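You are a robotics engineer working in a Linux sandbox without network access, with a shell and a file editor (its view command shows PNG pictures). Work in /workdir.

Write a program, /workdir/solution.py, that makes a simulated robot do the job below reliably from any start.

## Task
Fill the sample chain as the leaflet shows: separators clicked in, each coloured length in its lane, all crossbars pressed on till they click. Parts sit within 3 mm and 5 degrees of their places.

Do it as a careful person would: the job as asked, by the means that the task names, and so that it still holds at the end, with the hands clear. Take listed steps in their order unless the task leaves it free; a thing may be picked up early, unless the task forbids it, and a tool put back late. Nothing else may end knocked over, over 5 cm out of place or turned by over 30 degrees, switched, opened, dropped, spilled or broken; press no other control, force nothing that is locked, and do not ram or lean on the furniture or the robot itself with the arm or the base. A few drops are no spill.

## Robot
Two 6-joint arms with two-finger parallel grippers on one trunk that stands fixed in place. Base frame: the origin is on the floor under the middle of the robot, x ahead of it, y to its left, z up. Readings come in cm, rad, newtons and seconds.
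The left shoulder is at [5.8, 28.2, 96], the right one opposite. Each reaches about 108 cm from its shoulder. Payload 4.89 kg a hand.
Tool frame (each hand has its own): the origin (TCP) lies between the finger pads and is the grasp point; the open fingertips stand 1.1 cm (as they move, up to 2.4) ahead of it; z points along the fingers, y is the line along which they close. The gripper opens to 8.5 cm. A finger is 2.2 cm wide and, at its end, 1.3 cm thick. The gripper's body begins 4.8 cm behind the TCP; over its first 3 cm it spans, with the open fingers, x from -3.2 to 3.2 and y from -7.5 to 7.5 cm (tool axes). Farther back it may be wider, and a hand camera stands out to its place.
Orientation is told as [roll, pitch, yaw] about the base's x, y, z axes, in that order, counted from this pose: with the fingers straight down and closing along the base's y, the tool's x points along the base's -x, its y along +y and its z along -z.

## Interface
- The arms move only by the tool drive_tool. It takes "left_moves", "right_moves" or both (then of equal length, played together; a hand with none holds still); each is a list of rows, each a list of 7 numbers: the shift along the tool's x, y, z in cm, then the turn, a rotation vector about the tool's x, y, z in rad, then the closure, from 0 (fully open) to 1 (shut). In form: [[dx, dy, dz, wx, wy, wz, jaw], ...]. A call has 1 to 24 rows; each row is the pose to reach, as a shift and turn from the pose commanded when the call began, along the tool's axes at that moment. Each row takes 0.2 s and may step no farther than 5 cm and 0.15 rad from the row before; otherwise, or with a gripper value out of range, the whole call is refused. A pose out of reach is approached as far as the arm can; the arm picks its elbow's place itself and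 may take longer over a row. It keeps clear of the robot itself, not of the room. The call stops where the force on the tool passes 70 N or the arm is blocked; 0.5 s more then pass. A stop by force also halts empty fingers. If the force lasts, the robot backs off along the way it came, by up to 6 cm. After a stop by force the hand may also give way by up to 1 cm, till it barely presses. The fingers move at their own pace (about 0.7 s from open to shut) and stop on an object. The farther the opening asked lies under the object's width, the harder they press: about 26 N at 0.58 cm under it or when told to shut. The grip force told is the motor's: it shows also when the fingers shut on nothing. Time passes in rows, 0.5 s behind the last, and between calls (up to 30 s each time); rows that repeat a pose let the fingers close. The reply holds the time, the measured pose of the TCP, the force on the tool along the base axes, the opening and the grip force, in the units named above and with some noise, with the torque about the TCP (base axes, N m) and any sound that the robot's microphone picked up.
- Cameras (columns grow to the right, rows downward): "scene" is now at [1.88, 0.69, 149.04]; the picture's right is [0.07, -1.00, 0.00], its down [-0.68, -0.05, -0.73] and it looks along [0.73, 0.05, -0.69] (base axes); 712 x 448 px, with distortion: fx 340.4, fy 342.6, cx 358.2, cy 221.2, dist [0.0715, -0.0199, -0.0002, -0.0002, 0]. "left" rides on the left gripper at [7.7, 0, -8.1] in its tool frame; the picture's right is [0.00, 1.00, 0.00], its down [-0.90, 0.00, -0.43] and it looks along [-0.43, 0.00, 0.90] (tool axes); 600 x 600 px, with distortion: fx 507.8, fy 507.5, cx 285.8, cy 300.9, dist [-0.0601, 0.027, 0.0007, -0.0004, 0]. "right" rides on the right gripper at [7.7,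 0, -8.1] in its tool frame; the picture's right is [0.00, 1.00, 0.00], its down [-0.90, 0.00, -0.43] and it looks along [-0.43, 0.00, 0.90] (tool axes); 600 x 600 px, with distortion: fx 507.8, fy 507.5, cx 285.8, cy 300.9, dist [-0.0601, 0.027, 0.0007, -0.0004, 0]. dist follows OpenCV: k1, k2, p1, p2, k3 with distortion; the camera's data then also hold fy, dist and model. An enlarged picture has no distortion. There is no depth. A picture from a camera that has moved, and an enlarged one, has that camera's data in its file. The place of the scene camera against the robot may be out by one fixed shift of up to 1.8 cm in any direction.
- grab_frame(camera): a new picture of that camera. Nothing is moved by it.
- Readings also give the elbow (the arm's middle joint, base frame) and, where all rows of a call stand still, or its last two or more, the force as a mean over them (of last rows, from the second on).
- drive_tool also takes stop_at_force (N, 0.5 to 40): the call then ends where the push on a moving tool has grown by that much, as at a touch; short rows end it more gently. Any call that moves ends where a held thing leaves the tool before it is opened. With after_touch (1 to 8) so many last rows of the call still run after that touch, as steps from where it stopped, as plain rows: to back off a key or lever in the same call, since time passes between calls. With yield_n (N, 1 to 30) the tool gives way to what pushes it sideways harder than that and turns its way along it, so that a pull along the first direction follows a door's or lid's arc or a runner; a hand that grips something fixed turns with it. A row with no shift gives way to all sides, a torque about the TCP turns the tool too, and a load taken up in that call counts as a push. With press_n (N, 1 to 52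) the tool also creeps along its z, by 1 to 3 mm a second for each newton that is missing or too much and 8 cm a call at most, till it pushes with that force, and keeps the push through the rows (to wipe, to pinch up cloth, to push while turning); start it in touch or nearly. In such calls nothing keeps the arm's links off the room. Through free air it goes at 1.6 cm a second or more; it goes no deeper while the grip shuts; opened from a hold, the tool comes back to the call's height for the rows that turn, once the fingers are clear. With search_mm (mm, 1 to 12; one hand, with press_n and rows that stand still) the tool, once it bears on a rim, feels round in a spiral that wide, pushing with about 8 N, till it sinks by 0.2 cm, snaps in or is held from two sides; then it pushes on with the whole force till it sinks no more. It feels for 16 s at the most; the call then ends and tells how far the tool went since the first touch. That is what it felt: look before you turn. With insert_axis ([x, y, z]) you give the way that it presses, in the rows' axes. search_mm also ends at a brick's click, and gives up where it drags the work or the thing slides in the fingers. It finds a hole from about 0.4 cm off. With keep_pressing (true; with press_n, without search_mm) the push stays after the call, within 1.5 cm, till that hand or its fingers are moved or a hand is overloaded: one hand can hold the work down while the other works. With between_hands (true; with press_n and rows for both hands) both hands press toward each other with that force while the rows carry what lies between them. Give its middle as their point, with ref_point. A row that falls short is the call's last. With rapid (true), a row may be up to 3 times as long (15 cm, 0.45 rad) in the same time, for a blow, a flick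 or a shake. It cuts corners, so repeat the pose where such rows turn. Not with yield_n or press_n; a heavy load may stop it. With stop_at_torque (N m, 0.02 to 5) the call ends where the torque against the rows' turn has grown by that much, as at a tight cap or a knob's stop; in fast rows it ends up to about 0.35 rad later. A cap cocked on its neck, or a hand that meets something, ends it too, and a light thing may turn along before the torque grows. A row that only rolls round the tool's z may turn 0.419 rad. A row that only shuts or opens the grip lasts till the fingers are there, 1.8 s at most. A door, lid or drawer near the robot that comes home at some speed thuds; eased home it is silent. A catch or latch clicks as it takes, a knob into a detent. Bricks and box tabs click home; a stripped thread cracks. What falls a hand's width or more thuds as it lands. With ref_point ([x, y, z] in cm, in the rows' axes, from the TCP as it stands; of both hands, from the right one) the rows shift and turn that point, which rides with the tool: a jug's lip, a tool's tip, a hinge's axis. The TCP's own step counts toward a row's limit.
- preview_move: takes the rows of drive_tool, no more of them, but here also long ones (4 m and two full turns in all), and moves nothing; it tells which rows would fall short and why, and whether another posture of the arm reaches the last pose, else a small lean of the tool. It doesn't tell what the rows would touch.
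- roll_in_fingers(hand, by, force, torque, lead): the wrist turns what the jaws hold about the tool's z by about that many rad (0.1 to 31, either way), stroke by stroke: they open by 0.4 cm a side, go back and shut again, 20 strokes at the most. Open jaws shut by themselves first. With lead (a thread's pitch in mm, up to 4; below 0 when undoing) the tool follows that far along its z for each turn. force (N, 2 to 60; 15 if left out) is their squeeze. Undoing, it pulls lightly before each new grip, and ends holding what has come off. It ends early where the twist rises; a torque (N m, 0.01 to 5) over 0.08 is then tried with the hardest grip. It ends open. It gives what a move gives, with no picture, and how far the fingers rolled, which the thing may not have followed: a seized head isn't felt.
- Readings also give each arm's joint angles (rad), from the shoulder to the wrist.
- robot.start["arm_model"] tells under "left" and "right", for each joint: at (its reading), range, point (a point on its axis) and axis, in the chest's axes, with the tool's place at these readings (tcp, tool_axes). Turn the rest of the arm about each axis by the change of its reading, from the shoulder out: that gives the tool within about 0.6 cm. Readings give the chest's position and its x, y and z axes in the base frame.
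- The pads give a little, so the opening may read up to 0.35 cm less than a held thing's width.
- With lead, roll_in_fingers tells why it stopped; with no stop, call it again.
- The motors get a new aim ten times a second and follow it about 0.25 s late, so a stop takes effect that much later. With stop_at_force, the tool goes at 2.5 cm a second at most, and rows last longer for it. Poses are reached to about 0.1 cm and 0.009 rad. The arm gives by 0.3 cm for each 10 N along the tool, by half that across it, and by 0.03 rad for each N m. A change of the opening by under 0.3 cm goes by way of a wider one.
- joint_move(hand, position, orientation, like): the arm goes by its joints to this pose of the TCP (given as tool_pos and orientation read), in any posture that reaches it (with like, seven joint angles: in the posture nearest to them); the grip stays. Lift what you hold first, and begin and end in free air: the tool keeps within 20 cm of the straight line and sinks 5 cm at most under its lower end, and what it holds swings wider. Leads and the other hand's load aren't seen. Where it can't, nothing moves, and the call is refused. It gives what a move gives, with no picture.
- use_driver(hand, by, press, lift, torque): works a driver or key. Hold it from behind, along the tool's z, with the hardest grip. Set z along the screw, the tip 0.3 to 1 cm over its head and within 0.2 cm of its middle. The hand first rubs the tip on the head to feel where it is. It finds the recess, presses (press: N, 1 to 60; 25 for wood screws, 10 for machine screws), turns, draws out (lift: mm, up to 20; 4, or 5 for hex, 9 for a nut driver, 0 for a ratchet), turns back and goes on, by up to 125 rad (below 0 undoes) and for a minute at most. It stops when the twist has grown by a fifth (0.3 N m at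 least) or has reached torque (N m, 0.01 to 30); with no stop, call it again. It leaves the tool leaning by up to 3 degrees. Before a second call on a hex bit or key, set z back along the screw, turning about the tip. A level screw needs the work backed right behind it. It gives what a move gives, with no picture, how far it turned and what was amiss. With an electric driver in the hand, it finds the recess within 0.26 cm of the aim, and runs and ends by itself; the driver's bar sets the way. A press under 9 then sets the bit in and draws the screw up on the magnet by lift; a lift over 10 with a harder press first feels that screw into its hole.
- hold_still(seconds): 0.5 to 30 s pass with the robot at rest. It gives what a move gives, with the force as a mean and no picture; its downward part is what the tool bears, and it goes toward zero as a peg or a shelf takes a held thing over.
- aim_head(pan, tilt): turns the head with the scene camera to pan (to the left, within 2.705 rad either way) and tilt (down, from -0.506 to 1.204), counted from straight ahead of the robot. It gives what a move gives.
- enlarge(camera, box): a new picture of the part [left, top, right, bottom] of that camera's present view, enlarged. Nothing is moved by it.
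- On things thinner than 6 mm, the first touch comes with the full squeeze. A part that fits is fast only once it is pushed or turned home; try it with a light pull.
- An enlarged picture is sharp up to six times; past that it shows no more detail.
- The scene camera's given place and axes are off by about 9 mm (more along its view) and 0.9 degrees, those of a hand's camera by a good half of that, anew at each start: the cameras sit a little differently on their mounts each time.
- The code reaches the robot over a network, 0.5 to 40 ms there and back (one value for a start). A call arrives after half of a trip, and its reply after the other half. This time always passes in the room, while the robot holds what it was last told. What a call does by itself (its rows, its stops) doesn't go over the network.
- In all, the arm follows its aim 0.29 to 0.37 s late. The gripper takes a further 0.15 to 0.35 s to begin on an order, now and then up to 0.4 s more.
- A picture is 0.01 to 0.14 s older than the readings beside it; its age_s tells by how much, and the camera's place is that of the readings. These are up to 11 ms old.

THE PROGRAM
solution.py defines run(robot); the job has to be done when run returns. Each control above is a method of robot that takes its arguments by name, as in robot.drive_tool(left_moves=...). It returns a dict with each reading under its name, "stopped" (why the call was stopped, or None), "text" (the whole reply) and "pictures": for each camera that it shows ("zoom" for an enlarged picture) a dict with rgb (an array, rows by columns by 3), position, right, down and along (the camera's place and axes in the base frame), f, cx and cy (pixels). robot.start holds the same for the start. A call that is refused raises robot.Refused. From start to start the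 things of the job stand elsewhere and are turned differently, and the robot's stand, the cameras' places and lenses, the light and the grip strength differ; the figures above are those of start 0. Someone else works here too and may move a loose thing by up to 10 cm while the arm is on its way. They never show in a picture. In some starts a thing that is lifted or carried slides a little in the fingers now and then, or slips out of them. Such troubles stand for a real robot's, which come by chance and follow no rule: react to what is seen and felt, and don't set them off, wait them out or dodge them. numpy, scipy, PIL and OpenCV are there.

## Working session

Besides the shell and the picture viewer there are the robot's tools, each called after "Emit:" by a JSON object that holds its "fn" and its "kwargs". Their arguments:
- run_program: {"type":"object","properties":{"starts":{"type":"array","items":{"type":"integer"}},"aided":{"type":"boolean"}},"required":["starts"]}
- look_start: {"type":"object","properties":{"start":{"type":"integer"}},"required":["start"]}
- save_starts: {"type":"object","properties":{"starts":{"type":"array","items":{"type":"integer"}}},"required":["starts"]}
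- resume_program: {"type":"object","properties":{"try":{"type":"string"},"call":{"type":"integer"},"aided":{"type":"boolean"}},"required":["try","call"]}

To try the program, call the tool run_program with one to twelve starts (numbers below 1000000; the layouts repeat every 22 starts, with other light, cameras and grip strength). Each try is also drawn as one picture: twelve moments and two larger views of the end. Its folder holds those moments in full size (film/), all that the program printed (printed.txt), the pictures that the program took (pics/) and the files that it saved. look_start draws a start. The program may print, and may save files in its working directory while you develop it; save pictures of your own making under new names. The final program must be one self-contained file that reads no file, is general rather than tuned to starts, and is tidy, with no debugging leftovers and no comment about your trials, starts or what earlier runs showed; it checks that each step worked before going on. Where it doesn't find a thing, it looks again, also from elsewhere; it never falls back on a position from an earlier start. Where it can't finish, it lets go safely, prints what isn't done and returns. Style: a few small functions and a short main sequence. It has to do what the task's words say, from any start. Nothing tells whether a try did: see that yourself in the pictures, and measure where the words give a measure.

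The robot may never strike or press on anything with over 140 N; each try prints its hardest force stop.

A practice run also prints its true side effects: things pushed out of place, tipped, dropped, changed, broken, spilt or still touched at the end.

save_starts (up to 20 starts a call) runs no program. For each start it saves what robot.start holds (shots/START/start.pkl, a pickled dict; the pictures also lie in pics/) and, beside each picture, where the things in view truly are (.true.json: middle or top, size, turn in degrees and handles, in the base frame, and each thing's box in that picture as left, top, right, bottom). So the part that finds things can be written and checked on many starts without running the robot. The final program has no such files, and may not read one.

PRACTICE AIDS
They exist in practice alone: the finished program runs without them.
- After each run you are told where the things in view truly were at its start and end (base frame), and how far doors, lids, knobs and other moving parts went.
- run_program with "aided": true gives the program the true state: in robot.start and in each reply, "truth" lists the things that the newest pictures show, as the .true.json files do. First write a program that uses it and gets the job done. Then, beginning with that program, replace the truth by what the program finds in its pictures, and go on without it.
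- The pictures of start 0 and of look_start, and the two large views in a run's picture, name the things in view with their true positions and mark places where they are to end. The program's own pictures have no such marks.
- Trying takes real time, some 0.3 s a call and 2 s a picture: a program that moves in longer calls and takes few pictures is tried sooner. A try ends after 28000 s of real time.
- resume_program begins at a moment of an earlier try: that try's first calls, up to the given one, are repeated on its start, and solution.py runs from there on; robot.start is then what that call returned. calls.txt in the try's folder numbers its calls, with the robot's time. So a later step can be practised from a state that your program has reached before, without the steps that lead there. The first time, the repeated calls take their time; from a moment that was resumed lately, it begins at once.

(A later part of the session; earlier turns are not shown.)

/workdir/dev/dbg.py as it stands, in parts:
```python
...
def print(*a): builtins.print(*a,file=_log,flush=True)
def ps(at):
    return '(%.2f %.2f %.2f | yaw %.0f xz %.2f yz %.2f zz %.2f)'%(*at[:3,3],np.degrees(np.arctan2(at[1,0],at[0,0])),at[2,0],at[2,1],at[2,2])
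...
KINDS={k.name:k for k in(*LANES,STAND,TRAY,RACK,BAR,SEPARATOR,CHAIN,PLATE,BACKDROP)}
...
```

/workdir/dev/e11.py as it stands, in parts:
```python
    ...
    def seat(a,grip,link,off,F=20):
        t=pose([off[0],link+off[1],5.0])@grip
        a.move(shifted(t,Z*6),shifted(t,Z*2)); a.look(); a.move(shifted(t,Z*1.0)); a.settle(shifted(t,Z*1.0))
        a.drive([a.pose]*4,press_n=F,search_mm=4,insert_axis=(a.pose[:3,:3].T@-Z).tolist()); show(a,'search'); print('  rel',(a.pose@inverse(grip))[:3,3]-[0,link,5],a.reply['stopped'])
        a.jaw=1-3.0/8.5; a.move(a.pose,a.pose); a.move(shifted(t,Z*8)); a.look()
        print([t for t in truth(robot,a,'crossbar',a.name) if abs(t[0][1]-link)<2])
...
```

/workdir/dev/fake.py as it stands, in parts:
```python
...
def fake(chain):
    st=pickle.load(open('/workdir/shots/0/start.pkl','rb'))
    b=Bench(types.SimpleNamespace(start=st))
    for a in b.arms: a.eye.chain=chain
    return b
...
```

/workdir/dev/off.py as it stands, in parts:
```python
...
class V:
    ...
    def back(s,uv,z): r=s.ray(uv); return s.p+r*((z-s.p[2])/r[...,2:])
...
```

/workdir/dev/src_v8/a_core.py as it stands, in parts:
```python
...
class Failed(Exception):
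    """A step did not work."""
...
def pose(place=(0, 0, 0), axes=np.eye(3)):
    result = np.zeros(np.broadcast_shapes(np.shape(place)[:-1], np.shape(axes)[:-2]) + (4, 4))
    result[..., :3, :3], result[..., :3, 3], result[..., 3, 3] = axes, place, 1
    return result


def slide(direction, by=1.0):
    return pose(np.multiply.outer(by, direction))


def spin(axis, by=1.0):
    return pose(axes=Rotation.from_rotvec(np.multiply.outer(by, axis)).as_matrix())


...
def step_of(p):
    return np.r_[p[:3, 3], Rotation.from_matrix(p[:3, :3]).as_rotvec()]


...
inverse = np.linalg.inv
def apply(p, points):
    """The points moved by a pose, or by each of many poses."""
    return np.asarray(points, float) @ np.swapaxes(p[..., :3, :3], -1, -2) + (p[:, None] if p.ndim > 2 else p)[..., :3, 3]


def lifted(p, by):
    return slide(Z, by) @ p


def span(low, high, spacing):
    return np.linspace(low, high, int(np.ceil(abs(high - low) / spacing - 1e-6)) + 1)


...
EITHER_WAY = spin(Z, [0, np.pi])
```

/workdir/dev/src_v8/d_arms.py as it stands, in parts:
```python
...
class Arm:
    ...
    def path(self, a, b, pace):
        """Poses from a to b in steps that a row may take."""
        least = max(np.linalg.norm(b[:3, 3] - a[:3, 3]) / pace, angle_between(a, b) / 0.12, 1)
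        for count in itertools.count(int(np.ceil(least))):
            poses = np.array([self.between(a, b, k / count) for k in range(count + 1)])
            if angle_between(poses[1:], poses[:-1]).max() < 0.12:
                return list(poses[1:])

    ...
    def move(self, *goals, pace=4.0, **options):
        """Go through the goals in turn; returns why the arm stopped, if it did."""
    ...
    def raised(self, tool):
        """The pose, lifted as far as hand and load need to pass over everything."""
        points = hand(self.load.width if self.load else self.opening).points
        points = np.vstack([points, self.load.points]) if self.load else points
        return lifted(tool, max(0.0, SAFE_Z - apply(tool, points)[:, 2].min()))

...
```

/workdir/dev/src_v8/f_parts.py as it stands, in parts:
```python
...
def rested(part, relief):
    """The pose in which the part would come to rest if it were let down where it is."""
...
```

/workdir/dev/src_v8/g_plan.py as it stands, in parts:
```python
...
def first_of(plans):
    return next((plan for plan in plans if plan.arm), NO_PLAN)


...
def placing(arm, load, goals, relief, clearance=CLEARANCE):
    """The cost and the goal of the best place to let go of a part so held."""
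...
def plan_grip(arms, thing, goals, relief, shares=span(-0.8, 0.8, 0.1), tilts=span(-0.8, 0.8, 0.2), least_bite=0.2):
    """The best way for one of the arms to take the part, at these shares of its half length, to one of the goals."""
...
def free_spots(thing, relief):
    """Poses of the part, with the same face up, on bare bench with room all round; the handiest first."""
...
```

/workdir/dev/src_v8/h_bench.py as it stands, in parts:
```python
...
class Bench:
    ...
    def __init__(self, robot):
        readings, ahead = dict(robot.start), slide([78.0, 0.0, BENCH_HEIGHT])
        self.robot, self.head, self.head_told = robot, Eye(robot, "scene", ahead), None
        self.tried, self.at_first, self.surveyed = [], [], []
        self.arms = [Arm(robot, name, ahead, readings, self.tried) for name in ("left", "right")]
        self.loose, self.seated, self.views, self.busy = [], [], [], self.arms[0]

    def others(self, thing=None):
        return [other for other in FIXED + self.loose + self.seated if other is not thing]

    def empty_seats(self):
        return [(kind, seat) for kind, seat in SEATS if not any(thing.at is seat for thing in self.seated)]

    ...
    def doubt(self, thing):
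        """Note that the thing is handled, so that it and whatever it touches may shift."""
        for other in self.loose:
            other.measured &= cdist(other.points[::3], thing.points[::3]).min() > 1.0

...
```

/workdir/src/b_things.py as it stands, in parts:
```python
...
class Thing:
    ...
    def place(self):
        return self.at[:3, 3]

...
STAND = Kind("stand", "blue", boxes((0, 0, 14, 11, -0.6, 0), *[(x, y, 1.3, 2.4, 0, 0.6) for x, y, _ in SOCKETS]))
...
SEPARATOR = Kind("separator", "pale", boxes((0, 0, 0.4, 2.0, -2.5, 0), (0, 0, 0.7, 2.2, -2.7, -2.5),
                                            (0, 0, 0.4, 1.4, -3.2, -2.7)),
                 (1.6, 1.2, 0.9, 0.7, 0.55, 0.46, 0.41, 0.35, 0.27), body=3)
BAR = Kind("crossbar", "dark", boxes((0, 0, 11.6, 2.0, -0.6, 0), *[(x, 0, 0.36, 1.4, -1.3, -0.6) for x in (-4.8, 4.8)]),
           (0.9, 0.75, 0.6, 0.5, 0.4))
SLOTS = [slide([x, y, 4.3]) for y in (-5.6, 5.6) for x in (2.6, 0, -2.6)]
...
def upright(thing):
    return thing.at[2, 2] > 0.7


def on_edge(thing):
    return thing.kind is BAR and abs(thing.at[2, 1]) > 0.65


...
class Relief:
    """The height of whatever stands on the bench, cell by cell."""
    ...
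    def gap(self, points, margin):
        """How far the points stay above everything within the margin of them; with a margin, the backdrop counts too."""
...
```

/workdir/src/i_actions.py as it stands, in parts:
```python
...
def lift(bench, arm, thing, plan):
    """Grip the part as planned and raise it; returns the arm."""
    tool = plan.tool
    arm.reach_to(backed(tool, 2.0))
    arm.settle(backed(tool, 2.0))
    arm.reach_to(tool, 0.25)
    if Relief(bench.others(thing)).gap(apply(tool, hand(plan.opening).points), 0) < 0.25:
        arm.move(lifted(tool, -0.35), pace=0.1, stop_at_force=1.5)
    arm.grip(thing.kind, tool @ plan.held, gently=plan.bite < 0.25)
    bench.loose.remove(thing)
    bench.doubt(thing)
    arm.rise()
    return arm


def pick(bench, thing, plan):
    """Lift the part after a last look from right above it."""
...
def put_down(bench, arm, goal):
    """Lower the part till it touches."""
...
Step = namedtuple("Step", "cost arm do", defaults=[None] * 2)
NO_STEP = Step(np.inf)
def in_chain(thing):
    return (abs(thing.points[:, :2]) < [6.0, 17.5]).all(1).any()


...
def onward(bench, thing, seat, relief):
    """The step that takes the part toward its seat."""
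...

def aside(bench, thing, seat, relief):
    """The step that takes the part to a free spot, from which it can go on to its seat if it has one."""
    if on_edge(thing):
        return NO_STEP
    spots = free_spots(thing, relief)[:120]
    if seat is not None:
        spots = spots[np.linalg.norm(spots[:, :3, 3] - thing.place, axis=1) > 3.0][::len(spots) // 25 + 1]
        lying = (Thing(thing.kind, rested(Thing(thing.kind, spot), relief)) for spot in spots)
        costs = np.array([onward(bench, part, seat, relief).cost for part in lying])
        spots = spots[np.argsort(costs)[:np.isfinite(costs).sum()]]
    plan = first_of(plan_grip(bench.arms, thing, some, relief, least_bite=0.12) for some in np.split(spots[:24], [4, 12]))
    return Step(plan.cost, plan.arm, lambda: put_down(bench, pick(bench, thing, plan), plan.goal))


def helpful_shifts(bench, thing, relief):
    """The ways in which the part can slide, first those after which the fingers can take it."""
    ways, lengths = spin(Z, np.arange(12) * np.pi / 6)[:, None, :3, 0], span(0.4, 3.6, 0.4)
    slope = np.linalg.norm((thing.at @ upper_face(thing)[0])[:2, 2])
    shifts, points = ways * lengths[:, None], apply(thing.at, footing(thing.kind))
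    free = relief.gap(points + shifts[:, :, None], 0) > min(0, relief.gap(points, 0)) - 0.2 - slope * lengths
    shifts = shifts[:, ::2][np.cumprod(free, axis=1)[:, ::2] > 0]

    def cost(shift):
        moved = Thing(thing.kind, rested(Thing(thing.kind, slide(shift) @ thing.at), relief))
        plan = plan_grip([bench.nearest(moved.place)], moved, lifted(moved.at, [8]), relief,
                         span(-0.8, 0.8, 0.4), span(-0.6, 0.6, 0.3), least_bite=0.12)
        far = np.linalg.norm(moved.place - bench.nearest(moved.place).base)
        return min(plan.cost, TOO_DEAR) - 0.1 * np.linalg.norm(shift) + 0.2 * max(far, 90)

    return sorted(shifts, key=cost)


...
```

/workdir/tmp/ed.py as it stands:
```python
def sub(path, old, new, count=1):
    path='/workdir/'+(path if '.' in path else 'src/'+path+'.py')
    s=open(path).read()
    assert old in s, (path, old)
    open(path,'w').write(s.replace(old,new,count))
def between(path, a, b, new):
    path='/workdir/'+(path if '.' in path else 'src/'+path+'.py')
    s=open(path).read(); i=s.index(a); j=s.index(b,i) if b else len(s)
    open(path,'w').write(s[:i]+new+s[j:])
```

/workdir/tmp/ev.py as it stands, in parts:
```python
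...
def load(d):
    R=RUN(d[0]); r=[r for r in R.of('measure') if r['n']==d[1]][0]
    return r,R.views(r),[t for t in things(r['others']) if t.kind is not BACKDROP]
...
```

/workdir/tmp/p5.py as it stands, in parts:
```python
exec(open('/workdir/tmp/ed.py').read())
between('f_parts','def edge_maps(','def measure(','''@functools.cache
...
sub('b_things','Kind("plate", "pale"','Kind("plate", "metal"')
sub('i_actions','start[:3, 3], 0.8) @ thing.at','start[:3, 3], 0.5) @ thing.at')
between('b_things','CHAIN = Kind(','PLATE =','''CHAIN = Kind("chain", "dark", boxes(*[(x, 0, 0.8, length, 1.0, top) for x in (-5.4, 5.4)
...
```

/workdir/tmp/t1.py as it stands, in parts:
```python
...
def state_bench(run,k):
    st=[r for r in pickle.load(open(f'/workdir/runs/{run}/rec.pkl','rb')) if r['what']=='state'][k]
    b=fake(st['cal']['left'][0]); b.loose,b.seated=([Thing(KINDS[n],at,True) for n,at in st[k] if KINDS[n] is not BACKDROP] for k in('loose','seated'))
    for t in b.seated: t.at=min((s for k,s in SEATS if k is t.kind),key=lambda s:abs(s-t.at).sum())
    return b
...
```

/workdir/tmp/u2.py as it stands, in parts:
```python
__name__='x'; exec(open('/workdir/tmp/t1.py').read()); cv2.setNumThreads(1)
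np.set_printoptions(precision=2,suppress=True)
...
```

```bash
cd /workdir && cat > tmp/u1.py <<'E'
__name__='x'; exec(open('/workdir/tmp/t1.py').read()); cv2.setNumThreads(1)
np.set_printoptions(precision=2,suppress=True)
for run,n in (('024_start66',326),('024_start73',448)):
  R=pickle.load(open(f'/workdir/runs/{run}/rec.pkl','rb'))
  for r in R:
    if r['what']=='state' and r['n']==n:
        b=fake(r['cal']['right'][0]); b.loose=[Thing(KINDS[n],a,True) for n,a in r['loose']]; b.seated=[Thing(KINDS[n],a) for n,a in r['seated']]
        for t in b.loose: 
            if not(t.kind is SEPARATOR and upright(t)): print(t.kind.name,ps(t.at))
        th=[t for t in b.loose if t.kind is SEPARATOR and not upright(t)][0]; rel=Relief(b.others(th))
        spots=free_spots(th,rel)[:120]; spots = spots[np.linalg.norm(spots[:, :3, 3] - th.place, axis=1) > 3.0][::len(spots) // 25 + 1]
        for spot in spots:
            part=Thing(SEPARATOR,rested(Thing(SEPARATOR,spot),rel))
            plan = plan_grip(b.arms, part, free_spots(Thing(SEPARATOR, np.eye(4)), rel)[:16], rel, span(-0.6, 0.6, 0.3))
            if plan.arm: print(spot[:3,3],spot[:3,2],'%.2f'%plan.cost, plan.arm.name,plan.tool[:3,2],'%.2f'%plan.bite,plan.opening,plan.goal[:3,3], plan_grip(b.arms, th, spot[None], rel, least_bite=0.12).cost)
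        print(len(spots), onward(b,th,SLOTS[5],rel).cost)
E
OMP_NUM_THREADS=1 python3 tmp/u1.py
```

```text
blue length (23.8 0.1 2.1 | yaw 99 xz 0.01 yz 0.00 zz 1.00)
grey length (20.2 -0.5 2.2 | yaw 99 xz 0.00 yz 0.00 zz 1.00)
orange length (14.7 10.4 2.2 | yaw 101 xz -0.00 yz 0.00 zz 1.00)
green length (13.1 -1.6 2.1 | yaw 99 xz 0.00 yz 0.00 zz 1.00)
stand (-0.6 28.2 0.6 | yaw 150 xz 0.00 yz -0.00 zz 1.00)
rack (18.4 -0.9 0.4 | yaw 99 xz -0.00 yz 0.00 zz 1.00)
tray (2.0 -34.8 0.4 | yaw 27 xz -0.00 yz 0.00 zz 1.00)
crossbar (23.9 -32.2 1.3 | yaw 150 xz 0.00 yz -0.00 zz 1.00)
crossbar (-6.1 -32.3 2.1 | yaw 109 xz -0.16 yz -0.00 zz 0.99)
crossbar (2.1 -32.0 2.4 | yaw 123 xz 0.00 yz -0.00 zz 1.00)
crossbar (10.1 -30.8 2.4 | yaw 117 xz 0.00 yz -0.00 zz 1.00)
crossbar (-1.0 -22.1 1.3 | yaw -0 xz 0.00 yz -0.00 zz 1.00)
separator (15.0 -24.1 0.4 | yaw -27 xz -1.00 yz 0.00 zz 0.00)
[ 7.   38.    0.35] [ 0.  1. -0.] 6.62 left [-0.   -0.76 -0.65] 0.30 3.6 [ 13.  -22.    3.2] inf
[11.   36.    0.35] [ 0.  1. -0.] 6.62 left [-0.   -0.76 -0.65] 0.30 3.6 [ 13.  -22.    3.2] inf
[17.   26.    0.35] [ 0.  1. -0.] 7.39 left [-0.   -0.76 -0.65] 0.30 3.1 [ 13.  -22.    3.2] inf
21 7.836637275309773
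blue length (26.5 -1.4 2.1 | yaw 89 xz -0.00 yz 0.00 zz 1.00)
grey length (22.9 -1.4 2.2 | yaw 89 xz 0.00 yz 0.00 zz 1.00)
orange length (19.3 -1.3 2.3 | yaw 89 xz 0.00 yz 0.00 zz 1.00)
green length (15.7 -1.3 2.0 | yaw 89 xz -0.00 yz 0.00 zz 1.00)
stand (1.6 33.6 0.6 | yaw 34 xz 0.00 yz -0.00 zz 1.00)
rack (21.1 -1.4 0.4 | yaw 89 xz 0.00 yz 0.00 zz 1.00)
tray (4.3 -34.2 0.4 | yaw -0 xz 0.00 yz -0.00 zz 1.00)
crossbar (28.8 -35.2 1.3 | yaw 178 xz -0.00 yz -0.00 zz 1.00)
crossbar (22.3 -25.7 1.3 | yaw 119 xz 0.00 yz -0.00 zz 1.00)
crossbar (-12.1 -21.3 -0.0 | yaw 85 xz 0.00 yz -0.00 zz -1.00)
crossbar (8.4 -38.2 2.3 | yaw 87 xz 0.20 yz -0.00 zz 0.98)
crossbar (3.1 -21.9 1.3 | yaw 180 xz 0.00 yz 0.00 zz 1.00)
separator (15.0 18.0 0.4 | yaw 31 xz -1.00 yz 0.00 zz -0.00)
[11.   24.    0.35] [-0. -1. -0.] 6.65 left [ 0.    0.76 -0.65] 0.30 3.1 [-3.  22.   3.2] 1.411679960208541
[13.   26.    0.35] [ 0.  1. -0.] 6.30 left [-0.   -0.76 -0.65] 0.30 3.6 [-3.  22.   3.2] 1.5231215914886407
[15.   26.    0.35] [ 0.  1. -0.] 6.30 left [-0.   -0.76 -0.65] 0.30 3.6 [-3.  22.   3.2] 1.5235065238088916
22 inf
```

```bash
cd /workdir && python3 - <<'E'
exec(open('/workdir/tmp/ed.py').read())
between('i_actions','def aside(','def helpful_shifts','''def liftable(arms, thing, relief):
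    """The best way to just lift the part."""
    return plan_grip(arms, thing, lifted(thing.at, [8]), relief, span(-0.8, 0.8, 0.4), span(-0.6, 0.6, 0.3), least_bite=0.12)


def aside(bench, thing, seat, relief):
    """The step that takes the part to a free spot; if it has a seat, to a new spot from which it can go on."""
    def leads_on(spot):
        return onward(bench, Thing(thing.kind, rested(Thing(thing.kind, spot), relief)), seat, relief).arm

    def to(goals):
        return plan_grip(bench.arms, thing, np.array(list(goals)), relief, least_bite=0.12)

    if on_edge(thing) or not to(lifted(thing.at, [8])).arm:
        return NO_STEP
    spots, count = free_spots(thing, relief), 6
    if seat is not None:
        spots = spots[cdist(spots[:, :3, 3], [thing.place, *bench.vacated]).min(1) > 2.5][:350]
        spots, count = filter(leads_on, spots[::len(spots) // 51 + 1]), 2
    spots = iter(spots)
    plan = first_of(to(itertools.islice(spots, count)) for _ in range(4))
    return Step(plan.cost, plan.arm, lambda: put_down(bench, pick(bench, thing, plan), plan.goal))


''')
between('i_actions','def liftable(','def aside(','')
sub('i_actions','''    bench.loose.remove(thing)
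    bench.doubt(thing)
''','''    bench.loose.remove(thing)
    bench.vacated.append(thing.place)
    bench.doubt(thing)
''')
sub('h_bench','self.tried, self.at_first, self.surveyed = [], [], []','self.tried, self.vacated, self.at_first, self.surveyed = [], [], [], []')
E
cat dev/fake.py; (OMP_NUM_THREADS=1 python3 tmp/u2.py 024_start64 024_start66 024_start78 024_start65 024_start67 & OMP_NUM_THREADS=1 python3 tmp/u2.py 024_start68 024_start69 024_start72 024_start73 024_start74; wait)
```

```text
import pickle,glob,sys,types,time
exec(compile(''.join(open(f).read() for f in sorted(glob.glob('/workdir/src/*.py'))),'src','exec'))
np.set_printoptions(precision=2, suppress=True, linewidth=190)
def ps(at):
    return '(%.1f %.1f %.1f | yaw %.0f xz %.2f yz %.2f zz %.2f)'%(*at[:3,3],np.degrees(np.arctan2(at[1,0],at[0,0])),at[2,0],at[2,1],at[2,2])
KINDS={k.name:k for k in(*LANES,STAND,TRAY,RACK,BAR,SEPARATOR,CHAIN,PLATE,BACKDROP)}
def fake(chain):
    st=pickle.load(open('/workdir/shots/0/start.pkl','rb'))
    b=Bench(types.SimpleNamespace(start=st))
    for a in b.arms: a.eye.chain=chain
    return b
def from_truth(run):
    log,cal=pickle.load(open(f'/workdir/runs/{run}/views.pkl','rb'))
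    b=fake(cal['left'][0]); T=next(d for tag,d,cam in log if tag=='truth')
    for t in T:
        c=apply(inverse(cal['left'][0]),t['centre']); c[2]=t['centre'][2]-74; y=np.radians(t['yaw']); n=t['name']
        k={'crossbar':BAR,'separator':SEPARATOR,'separator stand':STAND,'crossbar stand':TRAY,'cable rest':RACK}.get(n) or next((k for k in LANES if k.colour in n and 'sample' in n),None)
        if k is None: continue
        at=slide(c)@spin(Z,y+(0 if k.round or k is RACK else np.pi/2))
        if k is BAR and t['tilt']>40: at=at@spin(X,np.radians(t['tilt']))
        mid=np.array([k.shape[:,0].min(0),k.shape[:,1].max(0)]).mean(0)
        b.loose.append(Thing(k,at@slide(-mid)))
    return b
024_start68 261 [  1.09 -20.52   0.16] -> [  5.   -22.     0.35] [-1.  0. -0.] cost 1.8 7s [8.38 8.77 8.35 8.77]
024_start64 208 [  1.02 -21.9    0.41] -> [  3.   -42.     0.35] [ 0.  1. -0.] cost 1.4 14s [8.68 9.25 8.64 8.69]
024_start68 685 [ -5.34 -25.62   0.22] -> [  5.   -24.     0.35] [-0. -1. -0.] cost 1.6 6s [8.15 8.15 8.27 8.95]
024_start69 250 [-7.5  26.29  0.44] -> [ 7.   22.    0.35] [-1.  0. -0.] cost 2.0 2s [8.71  inf 8.77 8.71]
024_start64 263 [ 7.   21.92  0.39] -> [ 1.   44.    0.35] [-1.  0. -0.] cost 1.3 6s [8.62 8.53 8.61 8.87]
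024_start69 382 [ 5.08 21.92  0.34] -> [ 7.   28.    0.35] [-1.  0. -0.] cost 1.3 4s [8.19 8.11 8.21 8.19]
024_start72 832 [10.29 17.6   0.23] -> [-1.   42.    0.35] [-0. -1. -0.] cost 2.1 2s [8.19 8.17 8.14 8.19]
024_start72 863 [-3.09 41.95  0.43] -> [ 5.   42.    0.35] [-0. -1. -0.] cost 1.4 2s [8.11 8.23 8.26 8.15]
024_start66 326 [ 14.96 -24.07   0.41] -> [  5.   -44.     0.35] [ 0.  1. -0.] cost 2.0 10s [8.17 8.33 8.13 8.17]
024_start66 410 [-2.62 21.62  0.21] -> [ 7.   36.    0.35] [-0. -1. -0.] cost 2.5 3s [8.22 8.15 8.27 8.23]
024_start73 448 [14.98 18.03  0.35] -> [17.   22.    0.35] [ 0.  1. -0.] cost 1.5 8s [8.37 8.23 8.38 8.24]
024_start78 959 [15.02 31.97  0.37] -> [-1.   44.    0.35] [ 1. -0.  0.] cost 1.4 5s [8.18 8.21 8.21 8.18]
024_start73 492 [-3.12 22.56  0.21] -> [13.   24.    0.35] [-0. -1. -0.] cost 2.4 5s [8.48  inf 9.49  inf]
024_start78 1056 [11.18 22.04  0.19] -> [13.   26.    0.35] [ 0.  1. -0.] cost 1.5 4s [8.08 8.21 8.27 8.15]
024_start74 191 [-2.99 22.01  0.4 ] -> [ 7.   24.    0.35] [0. 1. 0.] cost 1.4 3s [8.48 8.8  8.52 8.5 ]
024_start65 180 [11.03 -4.46  0.22] -> [-3.   22.    0.35] [-0. -1. -0.] cost 2.5 5s [8.71  inf  inf 9.21]
024_start74 392 [ 9.01 25.99  0.35] -> [ 3.   22.    0.35] [-1.  0. -0.] cost 1.4 2s [8.06 8.13 8.61  inf]
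024_start65 237 [ 1.52 24.95  0.21] -> [-3.   22.    0.35] [-0. -1. -0.] cost 2.4 4s [ 8.68  8.56  9.29 10.5 ]
024_start67 406 [ -2.89 -21.93   0.24] -> [-1.   26.    0.35] [-0. -1.  0.] cost 2.4 4s [8.29 8.53 8.2  8.24]
024_start67 430 [-3.17 25.38  0.23] -> [ 1.   22.    0.35] [-1.  0.  0.] cost 1.4 2s [8.24 8.16 8.8   inf]
```

```bash
cd /workdir && (OMP_NUM_THREADS=1 timeout 500 python3 tmp/t1.py $(cd runs; ls -d 022_*) > tmp/o1.txt 2>&1 & OMP_NUM_THREADS=1 timeout 500 python3 tmp/t1.py $(cd runs; ls -d 023_*) > tmp/o2.txt 2>&1; wait); cat tmp/o1.txt tmp/o2.txt | awk '/^==/{printf "\n%s ",$2;n=0;d=0} /PICK/{n++} /DRAG/{d++} /DONE|FAILED|Error/{printf "%s picks %d drags %d ",$0,n,d} /^total/{printf "%s",$0}'
```

```text
022_start20 DONE picks 15 drags 1 total 66s rss 152
022_start21 DONE picks 15 drags 0 total 49s rss 152
022_start44 DONE picks 16 drags 0 total 28s rss 156
022_start46 FAILED no crossbar could be found or reached picks 15 drags 1 total 42s rss 175
022_start47 DONE picks 15 drags 2 total 39s rss 175
022_start48 DONE picks 16 drags 1 total 42s rss 175
022_start49 DONE picks 16 drags 0 total 54s rss 175
022_start50 DONE picks 17 drags 0 total 34s rss 175
022_start51 DONE picks 16 drags 0 total 41s rss 175
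022_start53 DONE picks 16 drags 0 total 38s rss 175
022_start54 DONE picks 16 drags 0 total 47s rss 175
023_start45 DONE picks 15 drags 0 total 55s rss 152
023_start52 DONE picks 15 drags 0 total 55s rss 152
023_start55 DONE picks 16 drags 0 total 62s rss 170
023_start56 DONE picks 15 drags 0 total 48s rss 170
023_start57 DONE picks 15 drags 0 total 35s rss 170
023_start58 DONE picks 15 drags 1 total 34s rss 170
023_start59 DONE picks 16 drags 0 total 36s rss 170
023_start60 DONE picks 15 drags 1 total 56s rss 170
023_start61 
```

```bash
cd /workdir
cat > dev/e18.py <<'E'

# ---- experiment: forced drops of a length and a bar, and beliefs shifted as if a thing had been moved
RNG=np.random.default_rng(); _S['maxfail']=16; _S['maxreal']=4800
WHEN={'drop length':int(RNG.integers(6,10)),'drop bar':int(RNG.integers(10,15)),'move stand':int(RNG.integers(0,5)),'move length':int(RNG.integers(6,10)),'move bar':int(RNG.integers(10,15))}
def due(bench,what):
    if len(bench.seated)>=WHEN.get(what,99): del WHEN[what]; return True
def forced(arm,goal):
    tool=goal@inverse(arm.load.at); start=arm.raised(arm.pose); way=[start]+[arm.raised(p) for p in arm.path(start,arm.raised(tool),3.6)]; n=min(len(way),21); way+=way[-1:]*3
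    j=int(RNG.integers(max(0,n-6) if RNG.random()<.5 else 0,n)); back=inverse(arm.pose); name=arm.load.kind.name; arm.load=None; arm.opening=3.4
    arm.readings.update(arm.robot.drive_tool(**{arm.name+'_moves':[[*step_of(back@p).tolist(),1.0 if i<j else 0.6] for i,p in enumerate(way[:j+3][:24])]}))
    raise Failed('forced drop of %s row %d of %d at %s'%(name,j,n,arm.pose[:3,3]))
_click,_lay,_advance=click_in,lay,advance
def click_in(bench,arm,seat):
    if arm.load.kind is BAR and due(bench,'drop bar'):
        _,goal=placing(arm,arm.load,seat@EITHER_WAY,Relief(bench.others()),-0.2)
        if goal is not None: forced(arm,goal)
    return _click(bench,arm,seat)
def lay(bench,arm,goal):
    if due(bench,'drop length'): forced(arm,goal)
    return _lay(bench,arm,goal)
def mislay(bench,group):
    thing=group[0]; relief=Relief([t for t in bench.others() if t not in group])
    for _ in range(300):
        a=RNG.uniform(0,6.3); move=slide(RNG.uniform(2,10)*np.array([np.cos(a),np.sin(a),0])+thing.place)@spin(Z,RNG.normal(0,.15))@slide(-thing.place)
        at=move@thing.at
        if thing.kind.depths: at=rested(Thing(thing.kind,at),relief)
        pts=apply(at,thing.kind.points)
        if in_chain(Thing(thing.kind,at)) or pts[:,0].min()<-13 or pts[:,0].max()>31 or abs(at[2,0])>.05: continue
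        if not thing.kind.depths and relief.gap(pts*[1,1,0],.3)<0: continue
        print('MOVED (belief)',thing.kind.name,ps(thing.at),'->',ps(at))
        for t in group[1:]: t.at=move@t.at
        thing.at=at; return
def advance(bench):
    kind=bench.empty_seats()[0][0]; free=[t for t in bench.loose if not in_chain(t)]
    if kind is SEPARATOR and due(bench,'move stand'): mislay(bench,[t for t in free if t.kind is STAND]+[t for t in free if t.kind is SEPARATOR and t.place[2]>3.7])
    L=[t for t in free if t.kind.round]; B=[t for t in free if t.kind is BAR and not on_edge(t)]
    if kind.round and L and due(bench,'move length'): mislay(bench,[L[RNG.integers(len(L))]])
    if kind is BAR and B and due(bench,'move bar'): mislay(bench,[B[RNG.integers(len(B))]])
    return _advance(bench)
E
python3 dev/mk.py dev/e18.py; df -h /workdir | tail -1; du -sh runs; free -m | head -2
```

```text
1705 lines
/dev/vda        252G  7.1G   75G   9% /
5.4G	runs
               total        used        free      shared  buff/cache   available
Mem:            3987         381        3387          13         467        3605
```

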